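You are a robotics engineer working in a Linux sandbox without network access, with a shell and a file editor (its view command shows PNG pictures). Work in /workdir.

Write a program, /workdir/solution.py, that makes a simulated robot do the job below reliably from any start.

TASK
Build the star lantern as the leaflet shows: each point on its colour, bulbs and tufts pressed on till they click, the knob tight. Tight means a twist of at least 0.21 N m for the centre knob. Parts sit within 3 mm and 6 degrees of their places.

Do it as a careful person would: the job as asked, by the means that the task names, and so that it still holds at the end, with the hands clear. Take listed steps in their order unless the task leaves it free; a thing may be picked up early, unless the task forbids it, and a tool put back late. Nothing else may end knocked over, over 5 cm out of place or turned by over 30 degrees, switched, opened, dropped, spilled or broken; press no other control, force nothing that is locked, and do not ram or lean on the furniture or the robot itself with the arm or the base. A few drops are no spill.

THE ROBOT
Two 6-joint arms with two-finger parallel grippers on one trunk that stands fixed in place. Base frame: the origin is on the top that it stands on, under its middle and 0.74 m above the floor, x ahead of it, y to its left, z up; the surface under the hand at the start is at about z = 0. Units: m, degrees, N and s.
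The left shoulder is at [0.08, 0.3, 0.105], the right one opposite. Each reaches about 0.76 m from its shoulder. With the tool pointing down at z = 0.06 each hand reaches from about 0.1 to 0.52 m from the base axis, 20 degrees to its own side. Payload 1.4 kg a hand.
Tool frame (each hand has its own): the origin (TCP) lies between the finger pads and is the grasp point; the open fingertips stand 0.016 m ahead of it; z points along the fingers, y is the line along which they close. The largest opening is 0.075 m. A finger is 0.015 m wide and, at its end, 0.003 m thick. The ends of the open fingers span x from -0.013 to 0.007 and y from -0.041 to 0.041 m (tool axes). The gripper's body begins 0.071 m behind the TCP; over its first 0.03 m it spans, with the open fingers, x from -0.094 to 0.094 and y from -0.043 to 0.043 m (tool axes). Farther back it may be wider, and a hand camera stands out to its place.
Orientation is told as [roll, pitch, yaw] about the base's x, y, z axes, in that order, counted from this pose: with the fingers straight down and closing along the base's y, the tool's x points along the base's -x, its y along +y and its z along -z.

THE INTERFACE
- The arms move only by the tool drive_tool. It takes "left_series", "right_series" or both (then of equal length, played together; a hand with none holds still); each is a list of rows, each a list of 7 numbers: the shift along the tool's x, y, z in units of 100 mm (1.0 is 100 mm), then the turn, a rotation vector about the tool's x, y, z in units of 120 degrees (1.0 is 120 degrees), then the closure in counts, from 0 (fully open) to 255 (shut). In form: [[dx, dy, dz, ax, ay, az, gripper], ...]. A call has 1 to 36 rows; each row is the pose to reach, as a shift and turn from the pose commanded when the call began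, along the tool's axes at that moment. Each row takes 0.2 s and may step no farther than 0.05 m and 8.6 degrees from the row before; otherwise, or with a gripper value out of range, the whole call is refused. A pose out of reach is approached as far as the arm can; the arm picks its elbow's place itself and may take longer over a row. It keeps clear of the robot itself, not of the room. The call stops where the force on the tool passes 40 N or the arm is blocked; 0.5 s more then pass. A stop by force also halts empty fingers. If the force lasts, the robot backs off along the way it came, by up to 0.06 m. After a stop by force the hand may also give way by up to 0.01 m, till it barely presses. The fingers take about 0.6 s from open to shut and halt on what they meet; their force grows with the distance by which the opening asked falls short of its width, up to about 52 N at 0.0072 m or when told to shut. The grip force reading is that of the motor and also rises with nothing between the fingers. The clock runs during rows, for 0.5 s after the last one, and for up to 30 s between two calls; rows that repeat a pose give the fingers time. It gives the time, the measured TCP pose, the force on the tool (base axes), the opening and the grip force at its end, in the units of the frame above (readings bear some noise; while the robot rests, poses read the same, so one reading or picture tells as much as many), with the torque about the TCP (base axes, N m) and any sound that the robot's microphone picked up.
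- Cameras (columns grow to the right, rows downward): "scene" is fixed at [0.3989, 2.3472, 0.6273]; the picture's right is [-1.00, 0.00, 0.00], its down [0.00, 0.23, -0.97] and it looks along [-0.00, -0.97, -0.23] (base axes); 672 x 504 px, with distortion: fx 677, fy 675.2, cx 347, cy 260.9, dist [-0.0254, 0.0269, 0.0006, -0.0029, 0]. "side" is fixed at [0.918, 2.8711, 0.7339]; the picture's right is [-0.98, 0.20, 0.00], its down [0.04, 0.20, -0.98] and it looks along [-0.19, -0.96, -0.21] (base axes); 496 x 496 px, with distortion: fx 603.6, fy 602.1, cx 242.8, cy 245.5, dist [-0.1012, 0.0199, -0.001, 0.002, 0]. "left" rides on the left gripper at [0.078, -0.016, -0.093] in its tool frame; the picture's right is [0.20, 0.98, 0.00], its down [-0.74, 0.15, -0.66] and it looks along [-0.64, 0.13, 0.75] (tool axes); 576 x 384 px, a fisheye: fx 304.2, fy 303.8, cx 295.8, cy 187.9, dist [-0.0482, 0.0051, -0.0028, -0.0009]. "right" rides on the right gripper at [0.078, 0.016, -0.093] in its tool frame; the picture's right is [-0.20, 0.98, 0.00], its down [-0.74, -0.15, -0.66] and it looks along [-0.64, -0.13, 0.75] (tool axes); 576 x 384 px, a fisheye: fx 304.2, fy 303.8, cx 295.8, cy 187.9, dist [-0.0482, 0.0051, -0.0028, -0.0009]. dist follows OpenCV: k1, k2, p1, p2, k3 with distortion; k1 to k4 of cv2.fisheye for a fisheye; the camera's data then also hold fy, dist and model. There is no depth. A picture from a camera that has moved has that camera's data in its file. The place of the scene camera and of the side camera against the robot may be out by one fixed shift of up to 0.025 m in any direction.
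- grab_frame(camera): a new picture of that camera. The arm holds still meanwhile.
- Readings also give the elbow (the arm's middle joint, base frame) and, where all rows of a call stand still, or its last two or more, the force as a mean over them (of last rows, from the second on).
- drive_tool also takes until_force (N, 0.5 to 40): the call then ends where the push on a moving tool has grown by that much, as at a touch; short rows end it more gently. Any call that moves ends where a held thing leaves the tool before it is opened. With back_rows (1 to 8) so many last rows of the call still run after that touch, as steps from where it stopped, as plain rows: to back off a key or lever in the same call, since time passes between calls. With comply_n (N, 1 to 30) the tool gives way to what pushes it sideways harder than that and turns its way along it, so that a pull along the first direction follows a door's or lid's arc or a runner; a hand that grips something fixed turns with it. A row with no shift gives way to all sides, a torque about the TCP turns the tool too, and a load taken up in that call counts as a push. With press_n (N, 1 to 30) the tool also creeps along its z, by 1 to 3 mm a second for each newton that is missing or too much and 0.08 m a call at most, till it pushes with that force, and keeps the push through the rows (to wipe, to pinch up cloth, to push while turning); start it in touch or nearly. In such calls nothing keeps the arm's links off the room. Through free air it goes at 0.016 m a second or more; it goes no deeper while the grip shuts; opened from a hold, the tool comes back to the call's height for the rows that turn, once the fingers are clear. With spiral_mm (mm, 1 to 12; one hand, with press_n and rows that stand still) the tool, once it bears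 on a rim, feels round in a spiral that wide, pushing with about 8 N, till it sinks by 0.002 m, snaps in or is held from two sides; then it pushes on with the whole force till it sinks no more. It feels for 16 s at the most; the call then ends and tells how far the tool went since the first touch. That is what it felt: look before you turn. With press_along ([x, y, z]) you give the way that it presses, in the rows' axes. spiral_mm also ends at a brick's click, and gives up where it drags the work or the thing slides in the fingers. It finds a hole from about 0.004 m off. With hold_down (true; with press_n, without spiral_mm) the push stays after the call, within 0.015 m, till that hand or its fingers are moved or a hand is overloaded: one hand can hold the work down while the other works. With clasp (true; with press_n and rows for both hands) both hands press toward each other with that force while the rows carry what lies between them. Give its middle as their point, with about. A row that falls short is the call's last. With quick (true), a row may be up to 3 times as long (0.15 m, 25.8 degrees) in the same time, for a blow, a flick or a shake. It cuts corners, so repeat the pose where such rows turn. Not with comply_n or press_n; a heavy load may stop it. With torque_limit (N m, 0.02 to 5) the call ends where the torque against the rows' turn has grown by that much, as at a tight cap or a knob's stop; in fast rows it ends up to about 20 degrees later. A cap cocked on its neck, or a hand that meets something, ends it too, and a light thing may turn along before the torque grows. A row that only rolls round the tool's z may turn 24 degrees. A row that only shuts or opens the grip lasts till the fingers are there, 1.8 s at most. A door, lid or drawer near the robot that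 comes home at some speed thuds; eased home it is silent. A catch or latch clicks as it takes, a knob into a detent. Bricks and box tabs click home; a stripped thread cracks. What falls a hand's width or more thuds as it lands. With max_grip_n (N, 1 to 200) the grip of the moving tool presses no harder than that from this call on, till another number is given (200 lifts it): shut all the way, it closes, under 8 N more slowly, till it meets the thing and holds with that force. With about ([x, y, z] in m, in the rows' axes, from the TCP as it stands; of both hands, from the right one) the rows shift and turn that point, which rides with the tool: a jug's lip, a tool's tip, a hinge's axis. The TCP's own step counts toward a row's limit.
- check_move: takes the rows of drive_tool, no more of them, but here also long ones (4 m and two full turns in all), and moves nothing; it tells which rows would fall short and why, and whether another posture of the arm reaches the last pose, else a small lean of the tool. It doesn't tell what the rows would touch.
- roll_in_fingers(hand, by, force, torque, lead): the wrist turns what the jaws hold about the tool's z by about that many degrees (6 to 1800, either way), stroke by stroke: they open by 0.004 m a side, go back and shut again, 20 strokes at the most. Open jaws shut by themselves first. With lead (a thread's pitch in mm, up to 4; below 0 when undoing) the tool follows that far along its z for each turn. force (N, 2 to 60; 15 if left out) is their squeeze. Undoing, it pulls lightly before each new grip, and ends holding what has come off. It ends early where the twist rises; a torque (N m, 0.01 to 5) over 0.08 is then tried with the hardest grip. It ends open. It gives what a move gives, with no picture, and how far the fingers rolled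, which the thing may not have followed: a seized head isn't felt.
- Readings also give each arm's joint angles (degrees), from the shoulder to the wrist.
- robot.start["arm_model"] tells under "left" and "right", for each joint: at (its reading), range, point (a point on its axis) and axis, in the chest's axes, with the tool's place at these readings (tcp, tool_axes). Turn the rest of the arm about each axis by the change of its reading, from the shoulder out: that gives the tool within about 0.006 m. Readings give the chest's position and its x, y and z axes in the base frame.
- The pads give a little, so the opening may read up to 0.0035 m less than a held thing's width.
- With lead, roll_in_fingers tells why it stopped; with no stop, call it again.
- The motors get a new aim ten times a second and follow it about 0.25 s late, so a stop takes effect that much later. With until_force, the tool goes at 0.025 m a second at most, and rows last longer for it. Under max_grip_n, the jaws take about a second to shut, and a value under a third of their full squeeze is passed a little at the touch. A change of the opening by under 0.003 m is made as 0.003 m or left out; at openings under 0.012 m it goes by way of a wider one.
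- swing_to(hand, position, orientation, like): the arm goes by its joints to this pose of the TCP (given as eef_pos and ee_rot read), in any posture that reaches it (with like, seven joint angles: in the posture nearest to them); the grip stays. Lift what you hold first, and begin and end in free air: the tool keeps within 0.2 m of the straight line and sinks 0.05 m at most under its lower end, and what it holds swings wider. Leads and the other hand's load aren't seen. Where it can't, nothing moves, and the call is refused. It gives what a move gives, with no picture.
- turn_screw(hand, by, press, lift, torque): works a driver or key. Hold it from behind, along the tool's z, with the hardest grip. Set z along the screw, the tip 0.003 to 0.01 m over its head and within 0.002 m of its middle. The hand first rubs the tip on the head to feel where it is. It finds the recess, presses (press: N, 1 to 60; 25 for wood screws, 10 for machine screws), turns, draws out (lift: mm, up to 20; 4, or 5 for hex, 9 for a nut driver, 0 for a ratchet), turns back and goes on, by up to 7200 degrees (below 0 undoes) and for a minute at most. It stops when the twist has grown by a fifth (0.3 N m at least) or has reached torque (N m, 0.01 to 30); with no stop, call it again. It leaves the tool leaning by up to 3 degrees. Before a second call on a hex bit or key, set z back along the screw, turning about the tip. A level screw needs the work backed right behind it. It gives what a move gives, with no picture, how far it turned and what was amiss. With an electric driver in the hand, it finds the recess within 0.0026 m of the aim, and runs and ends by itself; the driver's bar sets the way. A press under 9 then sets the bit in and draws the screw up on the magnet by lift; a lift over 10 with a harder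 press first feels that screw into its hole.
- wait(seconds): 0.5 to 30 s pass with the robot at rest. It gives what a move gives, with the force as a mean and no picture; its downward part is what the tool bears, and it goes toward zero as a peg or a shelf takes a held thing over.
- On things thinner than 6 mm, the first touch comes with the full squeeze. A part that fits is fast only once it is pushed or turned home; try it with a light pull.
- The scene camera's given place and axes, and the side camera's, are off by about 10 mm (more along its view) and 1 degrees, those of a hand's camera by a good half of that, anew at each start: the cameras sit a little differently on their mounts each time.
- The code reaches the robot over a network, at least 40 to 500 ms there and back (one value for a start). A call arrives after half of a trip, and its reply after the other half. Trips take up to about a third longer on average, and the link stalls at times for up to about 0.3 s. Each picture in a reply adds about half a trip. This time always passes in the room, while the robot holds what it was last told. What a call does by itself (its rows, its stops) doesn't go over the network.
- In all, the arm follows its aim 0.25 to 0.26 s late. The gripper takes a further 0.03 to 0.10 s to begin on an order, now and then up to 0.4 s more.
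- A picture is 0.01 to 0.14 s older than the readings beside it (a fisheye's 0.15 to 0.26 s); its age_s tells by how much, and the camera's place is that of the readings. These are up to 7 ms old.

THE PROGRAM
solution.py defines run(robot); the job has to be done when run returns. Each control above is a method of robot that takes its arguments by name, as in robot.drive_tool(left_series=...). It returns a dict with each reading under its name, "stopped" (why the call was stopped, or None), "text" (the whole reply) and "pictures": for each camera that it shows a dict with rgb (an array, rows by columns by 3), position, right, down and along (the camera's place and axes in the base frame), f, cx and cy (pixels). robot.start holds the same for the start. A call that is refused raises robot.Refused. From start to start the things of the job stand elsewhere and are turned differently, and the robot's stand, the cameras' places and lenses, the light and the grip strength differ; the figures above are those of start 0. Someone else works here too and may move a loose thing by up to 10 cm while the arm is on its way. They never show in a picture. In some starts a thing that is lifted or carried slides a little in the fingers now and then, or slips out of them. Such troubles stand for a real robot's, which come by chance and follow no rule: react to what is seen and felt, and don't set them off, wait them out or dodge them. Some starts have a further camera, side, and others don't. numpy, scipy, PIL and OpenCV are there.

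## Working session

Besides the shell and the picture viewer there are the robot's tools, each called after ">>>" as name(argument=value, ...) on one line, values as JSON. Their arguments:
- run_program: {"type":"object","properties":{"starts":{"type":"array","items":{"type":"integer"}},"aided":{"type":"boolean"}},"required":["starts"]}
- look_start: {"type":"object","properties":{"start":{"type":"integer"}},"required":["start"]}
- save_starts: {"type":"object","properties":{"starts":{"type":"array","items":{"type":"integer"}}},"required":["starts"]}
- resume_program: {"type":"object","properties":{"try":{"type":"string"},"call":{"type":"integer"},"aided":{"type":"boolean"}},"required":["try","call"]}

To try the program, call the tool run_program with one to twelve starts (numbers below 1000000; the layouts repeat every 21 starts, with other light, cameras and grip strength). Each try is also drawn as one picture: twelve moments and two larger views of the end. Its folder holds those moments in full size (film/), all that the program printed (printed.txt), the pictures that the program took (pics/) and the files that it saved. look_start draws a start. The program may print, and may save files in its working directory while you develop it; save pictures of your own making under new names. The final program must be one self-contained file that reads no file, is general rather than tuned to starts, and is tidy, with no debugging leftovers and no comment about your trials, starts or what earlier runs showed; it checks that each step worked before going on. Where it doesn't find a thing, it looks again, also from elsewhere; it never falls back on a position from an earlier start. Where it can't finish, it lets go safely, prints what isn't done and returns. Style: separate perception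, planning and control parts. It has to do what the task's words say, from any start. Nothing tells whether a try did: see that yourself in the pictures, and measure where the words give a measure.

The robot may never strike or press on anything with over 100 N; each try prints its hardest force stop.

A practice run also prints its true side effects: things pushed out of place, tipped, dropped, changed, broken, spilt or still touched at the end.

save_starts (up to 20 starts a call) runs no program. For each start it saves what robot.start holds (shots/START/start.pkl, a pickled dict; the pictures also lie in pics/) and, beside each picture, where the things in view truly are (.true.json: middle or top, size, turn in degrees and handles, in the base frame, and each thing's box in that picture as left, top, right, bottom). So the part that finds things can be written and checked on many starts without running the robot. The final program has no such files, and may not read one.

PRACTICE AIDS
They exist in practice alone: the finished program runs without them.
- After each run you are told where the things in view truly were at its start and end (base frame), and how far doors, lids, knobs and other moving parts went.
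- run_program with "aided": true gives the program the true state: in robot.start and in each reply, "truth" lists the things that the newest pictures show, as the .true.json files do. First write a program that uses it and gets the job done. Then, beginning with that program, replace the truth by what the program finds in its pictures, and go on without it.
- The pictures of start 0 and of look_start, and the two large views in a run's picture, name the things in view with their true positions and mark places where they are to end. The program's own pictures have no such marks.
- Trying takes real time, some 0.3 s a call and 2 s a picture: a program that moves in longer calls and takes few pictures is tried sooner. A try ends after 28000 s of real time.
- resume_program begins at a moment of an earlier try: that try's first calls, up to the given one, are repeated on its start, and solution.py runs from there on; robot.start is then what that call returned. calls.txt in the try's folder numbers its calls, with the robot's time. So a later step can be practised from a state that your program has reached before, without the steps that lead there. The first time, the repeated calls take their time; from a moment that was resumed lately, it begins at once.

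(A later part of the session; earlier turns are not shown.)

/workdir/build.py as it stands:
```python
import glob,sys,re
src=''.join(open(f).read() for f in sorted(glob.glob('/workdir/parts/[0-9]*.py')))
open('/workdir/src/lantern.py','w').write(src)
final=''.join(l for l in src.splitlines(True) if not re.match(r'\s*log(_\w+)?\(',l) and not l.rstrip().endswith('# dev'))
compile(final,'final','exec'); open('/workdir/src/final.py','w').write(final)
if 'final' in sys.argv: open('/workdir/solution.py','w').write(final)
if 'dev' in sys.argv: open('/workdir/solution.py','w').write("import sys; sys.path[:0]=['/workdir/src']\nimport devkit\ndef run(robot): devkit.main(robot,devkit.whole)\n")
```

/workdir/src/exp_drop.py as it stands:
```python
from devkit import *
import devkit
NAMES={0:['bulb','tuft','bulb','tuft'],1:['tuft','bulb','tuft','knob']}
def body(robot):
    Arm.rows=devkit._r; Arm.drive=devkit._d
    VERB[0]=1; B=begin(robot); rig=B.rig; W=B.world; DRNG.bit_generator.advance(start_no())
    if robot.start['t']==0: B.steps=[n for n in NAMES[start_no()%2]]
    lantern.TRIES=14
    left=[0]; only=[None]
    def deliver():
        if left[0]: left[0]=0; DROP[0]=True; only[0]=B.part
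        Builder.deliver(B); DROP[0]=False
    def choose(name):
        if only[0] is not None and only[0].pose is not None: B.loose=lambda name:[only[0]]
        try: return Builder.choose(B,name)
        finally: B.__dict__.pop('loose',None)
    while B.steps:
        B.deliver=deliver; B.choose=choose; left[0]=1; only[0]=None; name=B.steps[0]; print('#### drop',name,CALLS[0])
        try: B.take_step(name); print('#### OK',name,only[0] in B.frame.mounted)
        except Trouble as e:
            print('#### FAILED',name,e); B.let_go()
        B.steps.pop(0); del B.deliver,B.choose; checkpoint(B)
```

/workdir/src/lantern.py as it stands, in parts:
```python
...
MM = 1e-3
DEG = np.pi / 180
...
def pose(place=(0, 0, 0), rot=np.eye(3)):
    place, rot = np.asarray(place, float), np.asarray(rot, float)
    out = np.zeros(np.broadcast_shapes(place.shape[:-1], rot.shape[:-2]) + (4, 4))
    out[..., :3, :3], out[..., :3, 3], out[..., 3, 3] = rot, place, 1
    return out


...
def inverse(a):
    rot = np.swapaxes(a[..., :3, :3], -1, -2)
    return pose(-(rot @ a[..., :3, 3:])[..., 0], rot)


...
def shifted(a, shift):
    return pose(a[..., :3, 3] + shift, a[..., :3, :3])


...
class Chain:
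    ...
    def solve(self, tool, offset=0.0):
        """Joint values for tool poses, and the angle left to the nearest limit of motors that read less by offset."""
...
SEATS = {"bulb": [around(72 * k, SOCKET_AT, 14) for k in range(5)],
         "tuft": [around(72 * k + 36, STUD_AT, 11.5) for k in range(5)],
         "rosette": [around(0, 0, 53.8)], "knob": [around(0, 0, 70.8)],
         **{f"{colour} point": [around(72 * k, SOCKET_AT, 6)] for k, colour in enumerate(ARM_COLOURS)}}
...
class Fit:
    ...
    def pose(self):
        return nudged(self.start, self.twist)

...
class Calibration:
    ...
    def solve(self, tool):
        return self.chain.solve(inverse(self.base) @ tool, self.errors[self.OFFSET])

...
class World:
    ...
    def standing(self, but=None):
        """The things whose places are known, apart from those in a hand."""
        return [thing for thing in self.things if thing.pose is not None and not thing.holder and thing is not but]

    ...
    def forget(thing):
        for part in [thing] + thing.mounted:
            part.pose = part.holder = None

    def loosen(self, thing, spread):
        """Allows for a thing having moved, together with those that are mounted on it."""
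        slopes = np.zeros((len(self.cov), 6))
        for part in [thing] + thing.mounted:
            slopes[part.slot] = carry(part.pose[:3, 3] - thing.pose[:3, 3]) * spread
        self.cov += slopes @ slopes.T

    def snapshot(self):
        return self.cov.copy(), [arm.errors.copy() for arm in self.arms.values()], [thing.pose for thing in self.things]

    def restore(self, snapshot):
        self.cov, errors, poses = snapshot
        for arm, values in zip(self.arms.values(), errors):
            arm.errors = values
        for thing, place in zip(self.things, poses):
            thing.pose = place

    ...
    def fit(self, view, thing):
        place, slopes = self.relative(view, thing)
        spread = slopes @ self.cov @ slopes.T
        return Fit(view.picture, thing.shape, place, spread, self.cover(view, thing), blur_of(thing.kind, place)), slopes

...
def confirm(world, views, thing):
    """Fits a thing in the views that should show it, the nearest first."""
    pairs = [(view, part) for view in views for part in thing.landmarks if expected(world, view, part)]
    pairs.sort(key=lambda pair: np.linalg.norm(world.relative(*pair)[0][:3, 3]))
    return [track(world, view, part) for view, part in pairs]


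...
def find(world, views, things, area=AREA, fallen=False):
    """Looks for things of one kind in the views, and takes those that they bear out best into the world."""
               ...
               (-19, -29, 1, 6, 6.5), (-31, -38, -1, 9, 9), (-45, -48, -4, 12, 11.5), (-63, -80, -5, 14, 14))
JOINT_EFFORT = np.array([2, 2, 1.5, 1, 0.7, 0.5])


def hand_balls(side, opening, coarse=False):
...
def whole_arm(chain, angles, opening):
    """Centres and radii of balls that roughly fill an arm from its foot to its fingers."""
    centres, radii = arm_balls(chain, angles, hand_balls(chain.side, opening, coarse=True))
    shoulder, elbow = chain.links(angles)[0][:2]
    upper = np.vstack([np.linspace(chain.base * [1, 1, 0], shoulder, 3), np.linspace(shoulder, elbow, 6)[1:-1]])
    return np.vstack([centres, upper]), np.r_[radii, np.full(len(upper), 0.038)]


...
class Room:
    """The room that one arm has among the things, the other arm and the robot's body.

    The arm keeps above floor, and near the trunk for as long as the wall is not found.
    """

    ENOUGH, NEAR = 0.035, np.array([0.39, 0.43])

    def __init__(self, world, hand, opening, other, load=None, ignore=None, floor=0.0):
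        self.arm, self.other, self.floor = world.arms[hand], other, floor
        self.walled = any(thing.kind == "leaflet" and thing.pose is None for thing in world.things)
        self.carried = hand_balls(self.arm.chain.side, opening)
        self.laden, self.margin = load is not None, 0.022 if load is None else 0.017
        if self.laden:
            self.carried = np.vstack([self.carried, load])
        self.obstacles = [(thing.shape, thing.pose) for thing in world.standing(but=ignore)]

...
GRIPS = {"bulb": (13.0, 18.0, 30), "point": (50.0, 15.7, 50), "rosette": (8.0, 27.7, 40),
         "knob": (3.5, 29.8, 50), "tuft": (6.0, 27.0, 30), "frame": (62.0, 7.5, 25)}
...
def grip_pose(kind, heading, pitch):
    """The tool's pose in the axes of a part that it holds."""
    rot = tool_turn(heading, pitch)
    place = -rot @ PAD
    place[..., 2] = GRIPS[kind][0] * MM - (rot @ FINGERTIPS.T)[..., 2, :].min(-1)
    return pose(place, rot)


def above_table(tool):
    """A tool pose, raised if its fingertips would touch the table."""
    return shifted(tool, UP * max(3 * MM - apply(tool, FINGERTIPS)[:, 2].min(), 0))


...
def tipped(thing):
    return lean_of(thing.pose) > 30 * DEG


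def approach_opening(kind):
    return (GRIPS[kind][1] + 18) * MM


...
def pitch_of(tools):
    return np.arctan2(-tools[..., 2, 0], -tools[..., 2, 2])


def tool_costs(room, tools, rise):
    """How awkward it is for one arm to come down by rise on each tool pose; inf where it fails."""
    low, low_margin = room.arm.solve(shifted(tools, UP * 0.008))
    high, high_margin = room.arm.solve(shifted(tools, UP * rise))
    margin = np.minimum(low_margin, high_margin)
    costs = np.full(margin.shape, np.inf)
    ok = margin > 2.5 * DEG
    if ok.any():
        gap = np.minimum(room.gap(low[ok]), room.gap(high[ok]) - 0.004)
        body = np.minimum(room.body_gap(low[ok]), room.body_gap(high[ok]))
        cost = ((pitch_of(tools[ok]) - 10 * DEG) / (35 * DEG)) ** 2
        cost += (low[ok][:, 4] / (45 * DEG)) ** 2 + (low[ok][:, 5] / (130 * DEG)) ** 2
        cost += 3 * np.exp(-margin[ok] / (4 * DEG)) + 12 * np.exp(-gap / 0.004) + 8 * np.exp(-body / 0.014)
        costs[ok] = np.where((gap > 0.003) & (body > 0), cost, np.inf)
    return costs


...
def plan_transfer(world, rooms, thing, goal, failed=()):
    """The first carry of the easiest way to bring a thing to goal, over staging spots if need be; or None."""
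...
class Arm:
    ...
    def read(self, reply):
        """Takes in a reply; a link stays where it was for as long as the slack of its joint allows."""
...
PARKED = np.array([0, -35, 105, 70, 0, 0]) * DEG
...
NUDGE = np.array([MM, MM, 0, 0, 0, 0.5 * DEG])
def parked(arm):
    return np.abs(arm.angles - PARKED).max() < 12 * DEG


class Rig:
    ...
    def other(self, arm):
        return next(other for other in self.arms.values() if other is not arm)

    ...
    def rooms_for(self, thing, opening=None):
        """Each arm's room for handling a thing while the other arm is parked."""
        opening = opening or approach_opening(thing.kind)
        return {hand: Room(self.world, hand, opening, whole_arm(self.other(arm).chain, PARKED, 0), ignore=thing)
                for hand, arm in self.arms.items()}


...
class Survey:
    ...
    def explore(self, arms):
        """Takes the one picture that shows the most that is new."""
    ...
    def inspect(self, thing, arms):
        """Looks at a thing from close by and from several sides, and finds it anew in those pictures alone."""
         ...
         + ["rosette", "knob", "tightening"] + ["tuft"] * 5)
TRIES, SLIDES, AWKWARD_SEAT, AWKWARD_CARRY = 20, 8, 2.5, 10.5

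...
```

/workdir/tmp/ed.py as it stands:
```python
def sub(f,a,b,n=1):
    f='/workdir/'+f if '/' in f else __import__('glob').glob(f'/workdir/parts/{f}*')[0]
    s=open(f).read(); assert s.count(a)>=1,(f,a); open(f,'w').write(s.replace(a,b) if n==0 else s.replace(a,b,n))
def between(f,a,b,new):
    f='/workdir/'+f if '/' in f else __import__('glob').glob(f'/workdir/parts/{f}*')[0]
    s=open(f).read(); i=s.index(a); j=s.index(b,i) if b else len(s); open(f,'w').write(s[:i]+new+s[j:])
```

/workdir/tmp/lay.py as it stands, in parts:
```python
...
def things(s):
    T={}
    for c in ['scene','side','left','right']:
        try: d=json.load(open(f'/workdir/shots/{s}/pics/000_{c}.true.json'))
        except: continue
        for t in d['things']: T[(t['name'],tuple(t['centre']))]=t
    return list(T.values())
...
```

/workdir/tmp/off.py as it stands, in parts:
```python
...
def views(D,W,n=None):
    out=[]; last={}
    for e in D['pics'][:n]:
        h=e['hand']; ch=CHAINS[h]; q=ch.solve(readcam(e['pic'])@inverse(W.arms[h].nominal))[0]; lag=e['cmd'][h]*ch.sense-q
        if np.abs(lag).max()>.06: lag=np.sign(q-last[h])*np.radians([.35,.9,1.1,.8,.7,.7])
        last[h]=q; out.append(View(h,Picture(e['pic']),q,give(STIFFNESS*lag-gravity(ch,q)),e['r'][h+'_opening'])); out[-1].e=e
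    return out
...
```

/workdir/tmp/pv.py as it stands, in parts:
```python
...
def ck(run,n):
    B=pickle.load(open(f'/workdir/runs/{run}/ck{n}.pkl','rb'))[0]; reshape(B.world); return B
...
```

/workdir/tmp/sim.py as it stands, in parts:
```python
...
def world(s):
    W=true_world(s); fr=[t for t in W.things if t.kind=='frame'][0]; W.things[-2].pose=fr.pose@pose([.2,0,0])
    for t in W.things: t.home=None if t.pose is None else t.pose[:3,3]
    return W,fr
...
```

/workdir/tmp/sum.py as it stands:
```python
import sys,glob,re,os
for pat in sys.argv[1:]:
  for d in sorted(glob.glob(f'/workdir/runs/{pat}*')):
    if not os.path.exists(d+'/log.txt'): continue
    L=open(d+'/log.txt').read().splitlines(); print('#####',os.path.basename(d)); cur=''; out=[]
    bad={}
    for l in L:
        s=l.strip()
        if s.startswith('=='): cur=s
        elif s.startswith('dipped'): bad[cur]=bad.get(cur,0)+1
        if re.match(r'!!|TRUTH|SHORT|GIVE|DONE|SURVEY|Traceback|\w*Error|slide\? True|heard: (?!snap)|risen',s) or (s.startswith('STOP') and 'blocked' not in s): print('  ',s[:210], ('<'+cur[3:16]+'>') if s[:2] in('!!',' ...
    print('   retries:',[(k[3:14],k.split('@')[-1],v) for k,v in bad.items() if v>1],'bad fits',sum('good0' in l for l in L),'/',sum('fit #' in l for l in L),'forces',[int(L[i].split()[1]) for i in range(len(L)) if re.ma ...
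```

```bash
cd /workdir/tmp && cat pv.py | head -30; grep -n "^ *\(####\|==\|!!\|TRUTH\|DROP\|find\|checkpoint\)" ../runs/040_start78/log.txt | sed -n 28,62p | cut -c1-170
```

```text
from sv import *
import json
from PIL import Image
def pic_view(f,opening=.04):
    d=json.load(open(f[:-4]+'.json')); d['rgb']=np.array(Image.open(f).convert('RGB')); hand=f.split('_')[-1][:-4]
    cam=pose(d['position'],Rotation.from_matrix(np.array([d['right'],d['down'],d['along']]).T).as_matrix())
    ch=CHAINS[hand]; m=ch.solve(cam@inverse(Calibration(ch).nominal))[0]
    v=mkview((hand,d,m,give(-gravity(ch,m)),opening)); v.no=int(os.path.basename(f).split('_')[0]); return v
def pics(run,a,b):
    fs=[(int(os.path.basename(f).split('_')[0]),f) for f in glob.glob(f'/workdir/runs/{run}/pics/*.png')]
    return [f for n,f in sorted(fs) if a<=n<=b and f.endswith(('left.png','right.png'))]
def ck(run,n):
    B=pickle.load(open(f'/workdir/runs/{run}/ck{n}.pkl','rb'))[0]; reshape(B.world); return B
def call_pics(run):
    calls=[int(l.split()[0]) for l in open(f'/workdir/runs/{run}/calls.txt') if 'grab_frame' in l]
    return dict(zip(calls,pics(run,1,99999)))
def cks(run): return sorted(int(os.path.basename(f)[2:-4]) for f in glob.glob(f'/workdir/runs/{run}/ck*.pkl'))
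45:   TRUTH lantern bulb [0.413, 0.184, 0.05] -45.0 tilt 178 [0.034, 0.067]
58:  !! TROUBLE the bulb does not click @155
72:  !! TROUBLE the bulb does not click @175
88:  !! TROUBLE the bulb does not click @200
89:   TRUTH lantern bulb [0.291, 0.169, 0.093] -65.0 tilt 172 [0.075, 0.111]
93:   TRUTH lantern bulb [0.287, 0.171, 0.016] -65.0 tilt 180 [0.0, 0.032]
94:   find bulb 4 views [array([280., 170.,  -0.,   0.])] True [0.19 0.15 0.14] 9s
95:   find bulb 4 views [array([279., 170.,  -1.,   0.])] True [ 0.06  0.05 -0.12] 14s
97:  == bulb left cost 1.10 pitch 25 [0.28 0.17]  @227
102:   TRUTH lantern bulb [0.286, 0.17, 0.077] -65.0 tilt 180 [0.061, 0.093]
178:   TRUTH lantern bulb [0.42, 0.184, 0.045] -51.0 tilt 180 [0.029, 0.061]
184:  !! TROUBLE the bulb does not go on its seat @362
185:   TRUTH lantern bulb [0.415, 0.186, 0.081] -50.0 tilt 175 [0.064, 0.098]
234:  !! TROUBLE the bulb does not go on its seat @446
279:  !! TROUBLE the bulb does not go on its seat @543
280:   TRUTH lantern bulb [0.428, 0.356, 0.086] -36.0 tilt 170 [0.068, 0.104]
282:   TRUTH lantern bulb [0.426, 0.351, 0.016] -36.0 tilt 180 [0.0, 0.032]
283:   find bulb 4 views [array([413., 353.,   6.,   0.])] True [0.2  0.18 0.14] 8s
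284:   find bulb 4 views [array([417., 351.,  -1.,   0.])] True [ 0.12  0.04 -0.2 ] 15s
286:  == bulb left cost 1.70 pitch 35 [0.42 0.35]  @570
294:   TRUTH lantern bulb [0.423, 0.351, 0.077] -36.0 tilt 180 [0.061, 0.093]
300:   TRUTH lantern bulb [0.419, 0.184, 0.056] -51.0 tilt 178 [0.039, 0.072]
317:  !! TROUBLE the bulb does not click @605
318:#### FAILED bulb the bulb fails again and again
319:   TRUTH lantern bulb [0.476, 0.4, 0.093] -23.0 tilt 178 [0.076, 0.109]
323:   TRUTH lantern bulb [0.474, 0.396, 0.016] -23.0 tilt 180 [0.0, 0.032]
324:checkpoint 617 left 3 cpu 232
325:#### drop tuft 617
327:  == tuft left cost 0.70 pitch 10 [ 0.16 -0.06]  @617
333:   DROP at row 7 of 14 [0.38 0.21 0.09]
334:  !! TROUBLE dropped on purpose @633
335:   TRUTH tinsel tuft [0.327, 0.043, 0.013] -30.0 tilt 90 [-0.003, 0.03]
336:   find tuft 4 views [] False [-0.11 -0.13 -0.14] 9s
337:   find tuft 8 views [] False [-0.07 -0.15 -0.16] 20s
338:   find tuft 12 views [array([312.,  31.,  14.,  90.])] True [0.06 0.01 0.  ] 13s
```

```bash
cd /workdir/tmp && cat > t1.py <<'E'
from pv import *
for run,n,name in (('040_start78',716,'tuft'),('037_start60',369,'knob')):
    B=ck(run,n); W=B.world
    for t in W.things:
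        if t.name==name and t.pose is not None and tipped(t):
            print(run,name,(t.pose[:3,3]*1000).round(),t.pose[:3,2],'in frame',((inverse(B.frame.pose)@t.pose)[:3,3]*1000).round())
            for extra in (18,12,8):
                rooms=B.rig.rooms_for(t,(GRIPS[name][1]+extra)*MM)
                for h,room in rooms.items():
                    tools=t.pose@grip_pose(name,HEADINGS,PITCHES[:,None])
                    ok=(np.abs(tools[...,2,1])<.18)&(np.abs(pitch_of(tools)-12*DEG)<56*DEG)
                    tl=tools[ok]; tl=np.array([above_table(x) for x in tl]); q,m=room.arm.solve(shifted(tl,UP*.008)); k=m>2.5*DEG
                    if k.any():
                        g=room.gap(q[k]); i=np.argsort(-g)[:6]; print('  ',extra,h,k.sum(),'gaps',(g[i]*1000).round(1),'pitch',(pitch_of(tl[k][i])/DEG).round())
                    else: print('  ',extra,h,'none')
E
python t1.py
```

```text
040_start78 tuft [312.  31.  14.] [0.55 0.83 0.  ] in frame [  37. -211.   13.]
   18 left 36 gaps [-2.6 -3.5 -4.3 -5.  -5.  -5.2] pitch [30. 25. 20. 15. -0. 20.]
   18 right 13 gaps [-1.7 -2.6 -3.5 -3.7 -4.3 -5. ] pitch [35. 30. 25. 40. 20. 15.]
   12 left 36 gaps [-1.1 -1.7 -2.2 -2.7 -3.  -3.2] pitch [30. 25. 20. 15. 20. 10.]
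   12 right 13 gaps [-1.1 -1.7 -1.7 -2.2 -2.7 -3.2] pitch [30. 25. 35. 20. 15. 10.]
   8 left 36 gaps [ 0.1 -0.1 -0.7 -1.2 -1.5 -1.5] pitch [30. 25. 20. 15. 20. 15.]
   8 right 13 gaps [ 0.1 -0.1 -0.7 -1.2 -1.7 -1.9] pitch [30. 25. 20. 15. 35. 10.]
```

```bash
cd /workdir && grep -n "approach_opening\|rooms_for\|Room(" parts/*.py | cut -c1-190
```

```text
parts/55_grips.py:39:def approach_opening(kind):
parts/65_rig.py:33:        return Room(self.world, arm.hand, arm.opening, balls, held and load_balls(held, held.pose), floor=floor)
parts/65_rig.py:79:    def rooms_for(self, thing, opening=None):
parts/65_rig.py:81:        opening = opening or approach_opening(thing.kind)
parts/65_rig.py:82:        return {hand: Room(self.world, hand, opening, whole_arm(self.other(arm).chain, PARKED, 0), ignore=thing)
parts/68_skills.py:35:            arm.fingers(approach_opening(thing.kind))
parts/68_skills.py:54:        arm.closure = closure_for(approach_opening(thing.kind))
parts/68_skills.py:108:        arm.fingers(approach_opening(handle.kind))
parts/68_skills.py:249:        arm.closure = closure_for(approach_opening("knob"))
parts/68_skills.py:269:            arm.fingers(approach_opening("knob"))
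parts/70_task.py:43:            return np.array([grip_costs(room, thing.kind, place).min(1) for room in self.rig.rooms_for(thing).values()])
parts/70_task.py:75:        plan = None if shift is None else plan_slide(self.rig.rooms_for(handle), handle.kind, handle.pose, shift)
parts/70_task.py:85:        places = nearer_places(self.world, self.rig.rooms_for(point), point)
parts/70_task.py:86:        plan = plan_draw(places, self.rig.rooms_for(point, opening=2 * MM), point)
parts/70_task.py:103:        rooms, goal, self.plan = self.rig.rooms_for(self.part), self.frame.pose @ self.seat, None
parts/70_task.py:122:        place = easiest_turn(self.rig.rooms_for(part)[arm.hand], part, target, staging is None)
parts/70_task.py:132:        place = easiest_spot(self.world, self.rig.rooms_for(part)[arm.hand], part)
parts/70_task.py:139:        self.plan = plan_stroke(self.rig.rooms_for(knob), knob, self.failed)
```

```bash
cd /workdir && python - <<'E'
import sys; sys.path.insert(0,'tmp')
from ed import *
sub('55','''def approach_opening(kind):
    return (GRIPS[kind][1] + 18) * MM
''','''def approach_opening(thing):
    """How far the fingers open for a thing; less for a fallen one, which may lie close to others."""
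    return (GRIPS[thing.kind][1] + (11 if tipped(thing) and not thing.holder else 18)) * MM
''')
sub('55',"(gap > 0.003) & (body > 0)","(gap > room.spare) & (body > 0)")
sub('65','''    def rooms_for(self, thing, opening=None):
        """Each arm's room for handling a thing while the other arm is parked."""
        opening = opening or approach_opening(thing.kind)
        return {hand: Room(self.world, hand, opening, whole_arm(self.other(arm).chain, PARKED, 0), ignore=thing)
''','''    def rooms_for(self, thing, opening=None, spare=SPARE):
        """Each arm's room for handling a thing while the other arm is parked."""
        opening = opening or approach_opening(thing)
        return {hand: Room(self.world, hand, opening, whole_arm(self.other(arm).chain, PARKED, 0), ignore=thing, spare=spare)
''')
sub('68',"approach_opening(thing.kind)","approach_opening(thing)",0)
sub('68',"approach_opening(handle.kind)","approach_opening(handle)",0)
sub('68','approach_opening("knob")',"approach_opening(knob)",0)
sub('50',"JOINT_EFFORT = np.array([2, 2, 1.5, 1, 0.7, 0.5])\n","JOINT_EFFORT = np.array([2, 2, 1.5, 1, 0.7, 0.5])\nSPARE = 3 * MM\n")
sub('50','''    The arm keeps above floor, and near the trunk for as long as the wall is not found.
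''','''    The arm keeps above floor, and near the trunk for as long as the wall is not found.
    A grip has to leave a gap of spare to all things.
''')
sub('50','''ignore=None, floor=0.0):
        self.arm, self.other, self.floor = world.arms[hand], other, floor''','''ignore=None, floor=0.0, spare=SPARE):
        self.arm, self.other, self.floor, self.spare = world.arms[hand], other, floor, spare''')
sub('70','''        rooms, goal, self.plan = self.rig.rooms_for(self.part), self.frame.pose @ self.seat, None
''','''        rooms = self.rig.rooms_for(self.part, spare=SPARE * (1 - min(self.failed.count(None), 3)))
        goal, self.plan = self.frame.pose @ self.seat, None
''')
sub('70',"TRIES, SLIDES, AWKWARD_SEAT, AWKWARD_CARRY = 20,","TRIES, SLIDES, AWKWARD_SEAT, AWKWARD_CARRY = 24,")
E
python build.py; cd tmp; cat > t2.py <<'E'
from pv import *
B=ck('040_start78',716); W=B.world
t=[t for t in W.things if t.name=='tuft' and t.pose is not None and tipped(t)][0]
for n in range(4):
    t0=time.process_time(); rooms=B.rig.rooms_for(t,spare=SPARE*(1-n)); p=plan_transfer(W,rooms,t,B.frame.pose@SEATS['tuft'][0]); print(n,p and (p.hand,round(p.pitch/DEG),p.cost,p.staging is not None and p.staging[:3,2:]),time.process_time()-t0)
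E
python t2.py; cat ../src/exp_drop.py | head -3; grep -n "^ *\(####\|checkpoint\)" ../runs/040_start7*/log.txt | cut -c1-120
```

```text
0 None 11.491649790999999
1 None 11.118754646
2 ('right', 120, np.float64(30.743767898317316), array([[ 0.  ,  0.15],
       [ 1.  , -0.07],
       [ 0.  ,  0.01]])) 11.062297812
3 ('right', 120, np.float64(30.743767898317316), array([[ 0.  ,  0.15],
       [ 1.  , -0.07],
       [ 0.  ,  0.01]])) 10.821743796
from devkit import *
import devkit
NAMES={0:['bulb','tuft','bulb','tuft'],1:['tuft','bulb','tuft','knob']}
../runs/040_start71/log.txt:15:checkpoint 46 left 18 cpu 40
../runs/040_start71/log.txt:16:#### drop tuft 46
../runs/040_start71/log.txt:45:#### OK tuft True
../runs/040_start71/log.txt:46:checkpoint 145 left 3 cpu 132
../runs/040_start71/log.txt:47:#### drop bulb 145
../runs/040_start71/log.txt:238:#### FAILED bulb the bulb fails again and again
../runs/040_start71/log.txt:240:checkpoint 476 left 2 cpu 243
../runs/040_start71/log.txt:241:#### drop tuft 476
../runs/040_start71/log.txt:282:#### OK tuft False
../runs/040_start71/log.txt:283:checkpoint 636 left 1 cpu 391
../runs/040_start71/log.txt:284:#### drop knob 636
../runs/040_start71/log.txt:313:#### OK knob True
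../runs/040_start71/log.txt:314:checkpoint 748 left 0 cpu 457
../runs/040_start78/log.txt:14:checkpoint 44 left 18 cpu 39
../runs/040_start78/log.txt:15:#### drop bulb 44
../runs/040_start78/log.txt:318:#### FAILED bulb the bulb fails again and again
../runs/040_start78/log.txt:324:checkpoint 617 left 3 cpu 232
../runs/040_start78/log.txt:325:#### drop tuft 617
../runs/040_start78/log.txt:369:#### FAILED tuft the tuft fails again and again
../runs/040_start78/log.txt:370:checkpoint 716 left 2 cpu 409
../runs/040_start78/log.txt:371:#### drop bulb 716
../runs/040_start78/log.txt:504:#### OK bulb True
../runs/040_start78/log.txt:505:checkpoint 1092 left 1 cpu 750
../runs/040_start78/log.txt:506:#### drop tuft 1092
../runs/040_start78/log.txt:543:#### OK tuft True
../runs/040_start78/log.txt:544:checkpoint 1203 left 0 cpu 811
```

```bash
cd /workdir && cat solution.py
```

```text
import sys; sys.path[:0]=['/workdir/src']
import devkit
def run(robot): devkit.main(robot,devkit.whole)
```

>>> run_program(starts=[71,78], aided=true)

```text
start 71: the program ran to its end; ended at 1451 s after 881 calls; force stops 0; side effects: none; picture: runs/041_start71/film.png
truly, at the start (base frame, m): star frame middle [0.442, 0.188, 0.039], turned -129.0 degrees; red star point middle [0.619, 0.359, 0.032], turned 48.0 degrees; yellow star point middle [0.375, -0.062, 0.032], turned -48.0 degrees; green star point middle [0.735, 0.283, 0.032], turned 38.0 degrees; blue star point middle [0.561, 0.456, 0.032], turned 49.0 degrees; white star point middle [0.349, -0.181, 0.032], turned -50.0 degrees; centre rosette middle [0.171, -0.242, 0.009], turned -115.0 degrees; lantern bulb middle [0.214, 0.123, 0.022], turned -135.0 degrees; tinsel tuft middle [0.27, 0.077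, 0.014], turned -106.0 degrees; tinsel tuft middle [0.283, -0.01, 0.014], turned -127.0 degrees; tinsel tuft middle [0.222, -0.035, 0.014], turned -114.0 degrees; tinsel tuft middle [0.269, -0.084, 0.014], turned -169.0 degrees; tinsel tuft middle [0.172, -0.078, 0.014], turned -125.0 degrees; bulb block middle [0.155, 0.063, 0.008], turned -135.0 degrees; lantern leaflet middle [0.66, -0.055, 0.133], turned -136.0 degrees
truly, at the end (base frame, m): star frame middle [0.441, 0.189, 0.039], turned -129.0 degrees; red star point middle [0.502, 0.139, 0.038], turned -39.0 degrees; yellow star point middle [0.406, 0.113, 0.038], turned -111.0 degrees; green star point middle [0.352, 0.197, 0.038], turned 177.0 degrees; blue star point middle [0.414, 0.275, 0.038], turned 105.0 degrees; white star point middle [0.507, 0.238, 0.038], turned 33.0 degrees; centre rosette middle [0.436, 0.193, 0.062], turned -49.0 degrees; tinsel tuft middle [0.331, 0.278, 0.025], turned -55.0 degrees; tinsel tuft middle [0.471, 0.062, 0.025], turned -113.0 degrees; tinsel tuft middle [0.484, 0.319, 0.025], turned -30.0 degrees; tinsel tuft middle [0.571, 0.186, 0.025], turned -141.0 degrees; centre knob middle [0.436, 0.193, 0.081], turned 85.0 degrees; bulb block middle [0.154, 0.065, 0.008], turned -135.0 degrees

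start 78: the program ran to its end; ended at 1942 s after 940 calls; force stops 0; side effects: none; picture: runs/041_start78/film.png
truly, at the start (base frame, m): star frame middle [0.481, 0.167, 0.039], turned -138.0 degrees; red star point middle [0.634, 0.386, 0.032], turned 45.0 degrees; yellow star point middle [0.353, -0.049, 0.032], turned -45.0 degrees; green star point middle [0.731, 0.309, 0.032], turned 24.0 degrees; blue star point middle [0.569, 0.481, 0.032], turned 30.0 degrees; white star point middle [0.358, -0.207, 0.032], turned -55.0 degrees; centre rosette middle [0.215, -0.124, 0.009], turned -122.0 degrees; lantern bulb middle [0.205, 0.061, 0.022], turned -141.0 degrees; lantern bulb middle [0.14, 0.008, 0.022], turned -141.0 degrees; lantern bulb middle [0.108, -0.019, 0.022], turned -141.0 degrees; tinsel tuft middle [0.311, 0.071, 0.014], turned -124.0 degrees; tinsel tuft middle [0.256, 0.031, 0.014], turned -139.0 degrees; tinsel tuft middle [0.204, -0.016, 0.014], turned -135.0 degrees; tinsel tuft middle [0.167, -0.058, 0.014], turned -135.0 degrees; tinsel tuft middle [0.064, -0.063, 0.014], turned -114.0 degrees; centre knob middle [0.087, -0.123, 0.011], turned -141.0 degrees
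truly, at the end (base frame, m): star frame middle [0.45, 0.208, 0.039], turned -139.0 degrees; red star point middle [0.502, 0.148, 0.038], turned -48.0 degrees; yellow star point middle [0.403, 0.14, 0.038], turned -121.0 degrees; green star point middle [0.363, 0.232, 0.038], turned 167.0 degrees; blue star point middle [0.438, 0.297, 0.038], turned 95.0 degrees; white star point middle [0.524, 0.246, 0.038], turned 23.0 degrees; centre rosette middle [0.446, 0.212, 0.062], turned -65.0 degrees; tinsel tuft middle [0.577, 0.183, 0.025], turned -75.0 degrees; tinsel tuft middle [0.458, 0.078, 0.025], turned -119.0 degrees; tinsel tuft middle [0.514, 0.329, 0.025], turned -75.0 degrees; tinsel tuft middle [0.356, 0.314, 0.025], turned -49.0 degrees; centre knob middle [0.445, 0.213, 0.081], turned -153.0 degrees; bulb block middle [0.172, 0.034, 0.008], turned -141.0 degrees
```

```bash
cd /workdir; python tmp/sum.py 041 | cut -c1-220
```

```text
##### 041_start71
   SURVEY leaflet [0.25 0.05] -11, red  0, whit 1, blue 1, gree 2, yell 2, rose 2, knob 999, tuft 1, tuft 0, tuft 1, tuft 67, tuft 1, bulb 0, bulb 1, bulb 1, bulb 1, bulb 1 
   TRUTH yellow star point [0.407, 0.112, 0.038] -111.0 tilt 0 [0.006, 0.069] 
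   TRUTH red star point [0.504, 0.139, 0.038] -39.0 tilt 0 [0.006, 0.069] 
   TRUTH white star point [0.543, 0.207, 0.182] -75.0 tilt 60 [0.129, 0.234] 
   TRUTH white star point [0.508, 0.238, 0.038] 33.0 tilt 0 [0.006, 0.069] 
   TRUTH blue star point [0.416, 0.274, 0.038] 105.0 tilt 0 [0.006, 0.069] 
   TRUTH green star point [0.394, -0.009, 0.032] 27.0 tilt 0 [0.0, 0.063] 
   TRUTH green star point [0.354, 0.197, 0.038] 177.0 tilt 0 [0.006, 0.069] 
   risen 1.12 
   DONE 
   retries: [] bad fits 6 / 633 forces [22, 27, 16, 22, 27, 16, 10, 10, 16, 10] ['checkpoint 880 left 0 cpu 153']
##### 041_start78
   SURVEY leaflet [0.19 0.02] 3, red  2, whit 3, blue 3, gree 2, yell 2, rose 3, knob 999, tuft 2, tuft 106, tuft 3, tuft 3, tuft 2, bulb 3, bulb 4, bulb 4, bulb 3, bulb 2 
   TRUTH yellow star point [0.435, 0.098, 0.038] -120.0 tilt 0 [0.006, 0.069] 
   TRUTH red star point [0.566, 0.161, 0.149] -87.0 tilt 40 [0.082, 0.215] 
   TRUTH red star point [0.534, 0.108, 0.038] -47.0 tilt 0 [0.006, 0.069] 
   TRUTH white star point [0.548, 0.118, 0.166] 86.0 tilt 60 [0.09, 0.242] 
   TRUTH white star point [0.555, 0.206, 0.038] 24.0 tilt 0 [0.006, 0.069] 
   TRUTH blue star point [0.468, 0.255, 0.038] 96.0 tilt 0 [0.006, 0.069] 
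   TRUTH green star point [0.473, 0.41, 0.032] 78.0 tilt 0 [0.0, 0.063] 
   TRUTH green star point [0.394, 0.189, 0.038] 168.0 tilt 0 [0.006, 0.069] 
   risen 0.55 
   TRUTH star frame [0.45, 0.208, 0.039] -139.0 tilt 0 [-0.001, 0.078] 
   TRUTH red star point [0.502, 0.148, 0.038] -48.0 tilt 0 [0.006, 0.069] 
   TRUTH yellow star point [0.403, 0.14, 0.038] -121.0 tilt 0 [0.006, 0.069] 
   TRUTH green star point [0.363, 0.232, 0.038] 167.0 tilt 0 [0.006, 0.069] 
   TRUTH blue star point [0.438, 0.297, 0.038] 95.0 tilt 0 [0.006, 0.069] 
   TRUTH white star point [0.524, 0.246, 0.038] 23.0 tilt 0 [0.006, 0.069] 
   DONE 
   retries: [('tuft left c', '795', 2), ('tuft left c', '894', 2)] bad fits 20 / 688 forces [27, 27, 27, 27, 22, 10, 10, 16, 16, 10] ['checkpoint 939 left 0 cpu 151']
```

```bash
cd /workdir && printf "import sys; sys.path[:0]=['/workdir/src']\nimport devkit, exp_drop\ndef run(robot): devkit.main(robot,exp_drop.body)\n" > solution.py; cp solution.py tmp/stub_drop.py; sed -i 's/lantern.TRIES=14/lantern.TRIES=16/' src/exp_drop.py; cat solution.py; ps aux --sort=-%cpu | head -4
```

```text
import sys; sys.path[:0]=['/workdir/src']
import devkit, exp_drop
def run(robot): devkit.main(robot,exp_drop.body)
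USER       PID %CPU %MEM    VSZ   RSS TTY      STAT START   TIME COMMAND
root      7457  0.4  0.0      0     0 ?        I    Dec28   1:35 [kdamond.0]
root         1  0.3  0.3  67656 14588 ?        S<Ll Dec28   3:37 /process_api --firecracker-init --addr 0.0.0.0:2024 --max-ws-buffer-size 32768 --block-local-connections --log-vsock-port 5002 --control-vsock-port 5001 --listen-vsock-port 2024 --tcp-readiness-only --auth-required
```

>>> run_program(starts=[71,78], aided=true)

```text
start 71: the program ran to its end; ended at 1204 s after 505 calls; force stops 0; side effects: none; picture: runs/042_start71/film.png
truly, at the start (base frame, m): star frame middle [0.442, 0.188, 0.039], turned -129.0 degrees; red star point middle [0.619, 0.359, 0.032], turned 48.0 degrees; yellow star point middle [0.375, -0.062, 0.032], turned -48.0 degrees; green star point middle [0.735, 0.283, 0.032], turned 38.0 degrees; blue star point middle [0.561, 0.456, 0.032], turned 49.0 degrees; white star point middle [0.349, -0.181, 0.032], turned -50.0 degrees; centre rosette middle [0.171, -0.242, 0.009], turned -115.0 degrees; lantern bulb middle [0.214, 0.123, 0.022], turned -135.0 degrees; tinsel tuft middle [0.27, 0.077, 0.014], turned -106.0 degrees; tinsel tuft middle [0.283, -0.01, 0.014], turned -127.0 degrees; tinsel tuft middle [0.222, -0.035, 0.014], turned -114.0 degrees; tinsel tuft middle [0.269, -0.084, 0.014], turned -169.0 degrees; tinsel tuft middle [0.172, -0.078, 0.014], turned -125.0 degrees; bulb block middle [0.155, 0.063, 0.008], turned -135.0 degrees; lantern leaflet middle [0.66, -0.055, 0.133], turned -136.0 degrees
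truly, at the end (base frame, m): star frame middle [0.437, 0.189, 0.039], turned -129.0 degrees; red star point middle [0.619, 0.359, 0.032], turned 48.0 degrees; yellow star point middle [0.375, -0.062, 0.032], turned -48.0 degrees; green star point middle [0.735, 0.283, 0.032], turned 38.0 degrees; blue star point middle [0.561, 0.456, 0.032], turned 49.0 degrees; white star point middle [0.349, -0.181, 0.032], turned -50.0 degrees; centre rosette middle [0.171, -0.242, 0.009], turned -115.0 degrees; lantern bulb middle [0.409, 0.132, 0.03], turned 107.0 degrees; tinsel tuft middle [0.27, 0.077, 0.014], turned -106.0 degrees; tinsel tuft middle [0.32, 0.119, 0.025], turned -157.0 degrees; tinsel tuft middle [0.227, -0.089, 0.013], turned 122.0 degrees; tinsel tuft middle [0.326, 0.277, 0.025], turned -89.0 degrees; tinsel tuft middle [0.171, -0.081, 0.014], turned -127.0 degrees; centre knob middle [0.432, 0.193, 0.088], turned -117.0 degrees; bulb block middle [0.155, 0.063, 0.008], turned -135.0 degrees; lantern leaflet middle [0.66, -0.055, 0.133], turned -136.0 degrees

start 78: the program ran to its end; ended at 1600 s after 522 calls; force stops 0; side effects: none; picture: runs/042_start78/film.png
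truly, at the start (base frame, m): star frame middle [0.481, 0.167, 0.039], turned -138.0 degrees; red star point middle [0.634, 0.386, 0.032], turned 45.0 degrees; yellow star point middle [0.353, -0.049, 0.032], turned -45.0 degrees; green star point middle [0.731, 0.309, 0.032], turned 24.0 degrees; blue star point middle [0.569, 0.481, 0.032], turned 30.0 degrees; white star point middle [0.358, -0.207, 0.032], turned -55.0 degrees; centre rosette middle [0.215, -0.124, 0.009], turned -122.0 degrees; lantern bulb middle [0.205, 0.061, 0.022], turned -141.0 degrees; lantern bulb middle [0.14, 0.008, 0.022], turned -141.0 degrees; lantern bulb middle [0.108, -0.019, 0.022], turned -141.0 degrees; tinsel tuft middle [0.311, 0.071, 0.014], turned -124.0 degrees; tinsel tuft middle [0.256, 0.031, 0.014], turned -139.0 degrees; tinsel tuft middle [0.204, -0.016, 0.014], turned -135.0 degrees; tinsel tuft middle [0.167, -0.058, 0.014], turned -135.0 degrees; tinsel tuft middle [0.064, -0.063, 0.014], turned -114.0 degrees; centre knob middle [0.087, -0.123, 0.011], turned -141.0 degrees
truly, at the end (base frame, m): star frame middle [0.481, 0.167, 0.039], turned -138.0 degrees; red star point middle [0.634, 0.386, 0.032], turned 45.0 degrees; yellow star point middle [0.353, -0.05, 0.032], turned -45.0 degrees; green star point middle [0.731, 0.309, 0.032], turned 24.0 degrees; blue star point middle [0.569, 0.481, 0.032], turned 30.0 degrees; white star point middle [0.358, -0.207, 0.032], turned -55.0 degrees; centre rosette middle [0.215, -0.124, 0.009], turned -122.0 degrees; lantern bulb middle [0.444, 0.114, 0.03], turned -126.0 degrees; lantern bulb middle [0.521, 0.123, 0.03], turned 68.0 degrees; lantern bulb middle [0.253, 0.039, 0.016], turned -164.0 degrees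; lantern bulb middle [0.138, 0.008, 0.022], turned -141.0 degrees; lantern bulb middle [0.105, -0.018, 0.022], turned -141.0 degrees; tinsel tuft middle [0.311, 0.071, 0.014], turned -124.0 degrees; tinsel tuft middle [0.354, 0.116, 0.025], turned -59.0 degrees; tinsel tuft middle [0.204, -0.016, 0.014], turned -135.0 degrees; tinsel tuft middle [0.385, 0.271, 0.025], turned -154.0 degrees
```

```bash
cd /workdir; for s in 71 78; do echo "--- $s"; grep "^ *\(####\|==\|!!\|TRUTH\|DROP\|find\|set down\|STOP\|Trace\)" runs/042_start$s/log.txt | sed -n '11,200p' | cut -c1-150; done
```

```text
--- 71
   find tuft 21 views  True [0.17 0.15 0.14 0.13 0.13 0.13 0.12] 4s
   find bulb 21 views  True [ 0.23  0.18  0.17  0.16  0.16 -1.   -1.  ] 4s
#### drop tuft 46
  == tuft left cost 0.70 pitch 10 [ 0.21 -0.04]  @47
   DROP at row 1 of 13 [0.31 0.06 0.1 ]
  !! TROUBLE dropped on purpose @65
   TRUTH tinsel tuft [0.224, 0.06, 0.014] -130.0 tilt 0 [0.0, 0.029]
   TRUTH tinsel tuft [0.227, -0.089, 0.013] 122.0 tilt 90 [-0.003, 0.03]
   find tuft 4 views [] False [-0.15 -0.65 -0.67] 10s
   find tuft 8 views [] False [-0.18 -0.21 -0.22] 16s
   find tuft 12 views [array([213.,  57.,  -0.,   0.])] True [0.13 0.13 0.11] 8s
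   find tuft 4 views [array([214.,  58.,   0.,   0.])] True [0.14 0.12 0.12] 12s
  == tuft left cost 1.30 pitch 20 [0.21 0.06]  @117
#### OK tuft True
#### drop bulb 149
  == bulb left cost 1.50 pitch 10 [0.2  0.12]  @149
   DROP at row 3 of 10 [0.38 0.2  0.1 ]
  !! TROUBLE dropped on purpose @165
   TRUTH lantern bulb [0.182, 0.224, 0.009] 151.0 tilt 90 [-0.003, 0.022]
   find bulb 4 views [] False [-0.12 -0.14 -0.15] 18s
   find bulb 8 views [] False [-0.1  -0.12 -0.14] 35s
   find bulb 12 views [array([184., 241.,   9.,  90.])] True [0.08 0.07 0.04] 20s
   find bulb 4 views [array([163., 208.,   9.,  90.])] True [0.19 0.18 0.18] 14s
  == bulb left cost 11.20 pitch 55 [0.16 0.21]  @217
   TRUTH lantern bulb [0.182, 0.223, 0.068] 151.0 tilt 90 [0.055, 0.08]
  == bulb left cost 1.40 pitch 20 [0.4  0.13]  @251
#### OK bulb True
#### drop tuft 290
  == tuft left cost 0.70 pitch 15 [ 0.26 -0.09]  @290
   DROP at row 10 of 17 [0.48 0.26 0.1 ]
  !! TROUBLE dropped on purpose @303
   find tuft 4 views [] False [-0.05 -0.1  -0.11] 9s
   find tuft 8 views [] False [-0.7  -0.74 -0.74] 14s
   find tuft 12 views [array([440., 143.,   6.,   0.])] True [0.08 0.07 0.06] 9s
   find tuft 4 views [array([437., 143.,  12.,   0.])] True [ 0.07 -0.   -0.02] 18s
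  == tuft left cost 2.30 pitch 5 [0.44 0.14]  @356
#### OK tuft True
#### drop knob 391
  == knob left cost 3.40 pitch 10 [ 0.05 -0.08]  @391
   DROP at row 4 of 16 [ 0.29 -0.01  0.11]
  !! TROUBLE dropped on purpose @407
   find knob 4 views [] False [-0.08 -0.13 -0.14] 8s
   find knob 8 views [] False [-0.03 -0.06 -0.1 ] 13s
   find knob 12 views [array([206.,   2.,  -0.,   0.])] True [0.15 0.13 0.09] 9s
   find knob 4 views [array([205.,   2.,   0.,   0.])] True [0.15 0.15 0.15] 2s
  == knob left cost 0.90 pitch 20 [0.21 0.  ]  @459
#### OK knob True
--- 78
   find tuft 21 views  True [0.19 0.19 0.17 0.16 0.11 0.11 0.1 ] 3s
   find bulb 21 views  True [ 0.19  0.14  0.14  0.1   0.09 -0.07 -0.1 ] 4s
#### drop bulb 44
  == bulb left cost 1.50 pitch 15 [0.2  0.06]  @45
   DROP at row 4 of 16 [0.34 0.11 0.1 ]
  !! TROUBLE dropped on purpose @58
   TRUTH lantern bulb [0.328, 0.124, 0.009] -50.0 tilt 90 [-0.002, 0.02]
   find bulb 4 views [array([305., 111.,   9.,  90.])] True [ 0.04  0.03 -0.03] 20s
   find bulb 4 views [array([335., 135.,   9.,  90.])] True [0.15 0.15 0.14] 21s
  == bulb left cost 20.40 pitch -80 [0.33 0.13] [0.3  0.17] @76
   TRUTH lantern bulb [0.328, 0.124, 0.069] -50.0 tilt 90 [0.058, 0.08]
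   TRUTH lantern bulb [0.288, 0.168, 0.079] -88.0 tilt 90 [0.068, 0.091]
  set down [-1.25  0.5  -0.21  0.53  1.21 -0.13] 
   TRUTH lantern bulb [0.285, 0.168, 0.009] -90.0 tilt 90 [-0.002, 0.019]
  == bulb right cost 11.60 pitch 55 [0.3  0.17]  @101
   TRUTH lantern bulb [0.285, 0.167, 0.07] -91.0 tilt 90 [0.059, 0.08]
  == bulb left cost 1.70 pitch 25 [0.52 0.12]  @135
#### OK bulb True
#### drop tuft 165
  == tuft left cost 0.70 pitch 10 [ 0.16 -0.06]  @165
   DROP at row 7 of 14 [0.38 0.21 0.09]
  !! TROUBLE dropped on purpose @181
   TRUTH tinsel tuft [0.36, 0.14, 0.017] -91.0 tilt 16 [-0.001, 0.035]
   find tuft 4 views [array([354., 139.,   0.,   0.])] True [0.05 0.04 0.04] 10s
   find tuft 4 views [] False [-0.04 -0.08 -0.08] 22s
   find tuft 12 views [array([351., 140.,   3.,  11.])] True [ 0.01  0.01 -0.03] 52s
   find tuft 4 views [array([351., 138.,   2.,  12.])] True [ 0.03  0.   -0.  ] 17s
  == tuft left cost 1.60 pitch 20 [0.35 0.14]  @216
   TRUTH tinsel tuft [0.36, 0.141, 0.078] -91.0 tilt 15 [0.06, 0.096]
#### OK tuft True
#### drop bulb 258
  == bulb left cost 1.50 pitch 15 [0.17 0.04]  @258
   DROP at row 0 of 12 [0.26 0.03 0.1 ]
  !! TROUBLE dropped on purpose @271
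   TRUTH lantern bulb [0.254, 0.036, 0.016] -159.0 tilt 157 [-0.003, 0.035]
   TRUTH tinsel tuft [0.277, 0.026, 0.014] -80.0 tilt 0 [0.0, 0.029]
   find bulb 4 views [] False [-0.67 -0.68 -0.7 ] 12s
   find bulb 8 views [] False [-0.15 -0.21 -0.21] 33s
   find bulb 12 views [array([182., -95.,   6.,   0.])] True [ 0.12  0.01 -0.01] 14s
   find bulb 4 views [] False [-0.67 -0.69 -0.72] 19s
   find bulb 24 views [] False [-0.18 -0.2  -0.2 ] 37s
   find bulb 24 views [] False [-0.11 -0.14 -0.18] 34s
  !! TROUBLE the bulb is not to be seen @355
  == bulb left cost 1.70 pitch 25 [0.23 0.09]  @361
#### OK bulb False
#### drop tuft 389
  == tuft left cost 0.90 pitch 20 [0.25 0.03]  @389
   DROP at row 1 of 16 [0.38 0.09 0.11]
  !! TROUBLE dropped on purpose @408
   TRUTH tinsel tuft [0.281, -0.036, 0.013] 113.0 tilt 90 [-0.006, 0.032]
   find tuft 4 views [] False [-0.12 -0.15 -0.15] 4s
   find tuft 8 views [] False [-0.13 -0.14 -0.17] 16s
   find tuft 12 views [array([290., -31.,  14.,  90.])] True [0.1  0.06 0.03] 12s
   find tuft 4 views [array([288., -29.,  14.,  90.])] True [0.1  0.08 0.08] 12s
  !! TROUBLE the tuft is out of reach @462
  == tuft right cost 16.90 pitch -40 [ 0.29 -0.03] [0.28 0.17] @468
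   TRUTH tinsel tuft [0.28, -0.038, 0.073] 114.0 tilt 90 [0.054, 0.092]
  set down [ 0.05 -1.66 -1.24 -1.21  0.2  -0.03] 
   TRUTH tinsel tuft [0.287, 0.166, 0.014] -49.0 tilt 0 [0.0, 0.029]
  == tuft left cost 0.70 pitch 10 [0.28 0.17]  @493
#### OK tuft True
```

```bash
cd /workdir && python - <<'E'
import sys; sys.path.insert(0,'tmp')
from ed import *
between('67','    def find_small(','    def inspect(','''    def knocked_away(self):
        """Gives up the places of loose parts that several pictures do not show there; returns those parts."""
        gone, before = [], self.world.snapshot()
        for thing in self.world.standing():
            if thing.name in SEATS and thing.seat is None:
                self.world.loosen(thing, 2 * NUDGE)
                fits = confirm(self.world, self.views[-8:], thing)
                gone += [thing] * (len(fits) > 1 and not any(fit.good for fit in fits))
        self.world.restore(before)
        for thing in gone:
            self.world.forget(thing)
        log("!! knocked away", [thing.name for thing in gone])
        return gone

    def find_small(self, things, arms, batches):
        """Looks for parts, with more pictures for as long as one is missing; also for others that a fall has hit."""
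        sought = list(things)
        for count in batches:
            for _ in range(count):
                self.explore(arms)
            sought += [thing for thing in self.knocked_away() if thing not in sought] if self.fallen else []
            for name in dict.fromkeys(thing.name for thing in sought):
                missing = [thing for thing in sought if thing.name == name and thing.pose is None]
                find(self.world, self.views, missing, self.area, self.fallen)
                for thing in missing:
                    if self.fallen and thing.pose is not None:
                        self.inspect(thing, arms)
            if all(thing.pose is not None for thing in things):
                return True
            self.seen *= 0.5
        return False

''')
E
python build.py; grep -n "checkpoint" runs/042_start78/log.txt; sed -n 1,3p runs/042_start78/calls.txt; echo /workdir/runs/042_start78/ck258.pkl > tmp/resume.txt
```

```text
14:checkpoint 44 left 18 cpu 48
69:checkpoint 165 left 3 cpu 130
106:checkpoint 258 left 2 cpu 252
141:checkpoint 389 left 1 cpu 428
190:checkpoint 522 left 0 cpu 520
1 0.3 s grab_frame
2 1.1 s grab_frame
3 4.2 s drive_tool
```

```bash
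cd /workdir && python - <<'E'
s=open('src/exp_drop.py').read()
s=s.replace("    lantern.TRIES=16\n","    else:\n        B.steps=B.steps[:1]; devkit.DRNG=type('R',(),{'integers':staticmethod(lambda a,b:0)})\n    lantern.TRIES=16\n")
open('src/exp_drop.py','w').write(s)
E
sed -n 256,260p runs/042_start78/calls.txt
```

```text
256 763.8 s drive_tool
257 766.5 s drive_tool
258 767.0 s grab_frame
259 774.3 s drive_tool
260 774.7 s grab_frame
```

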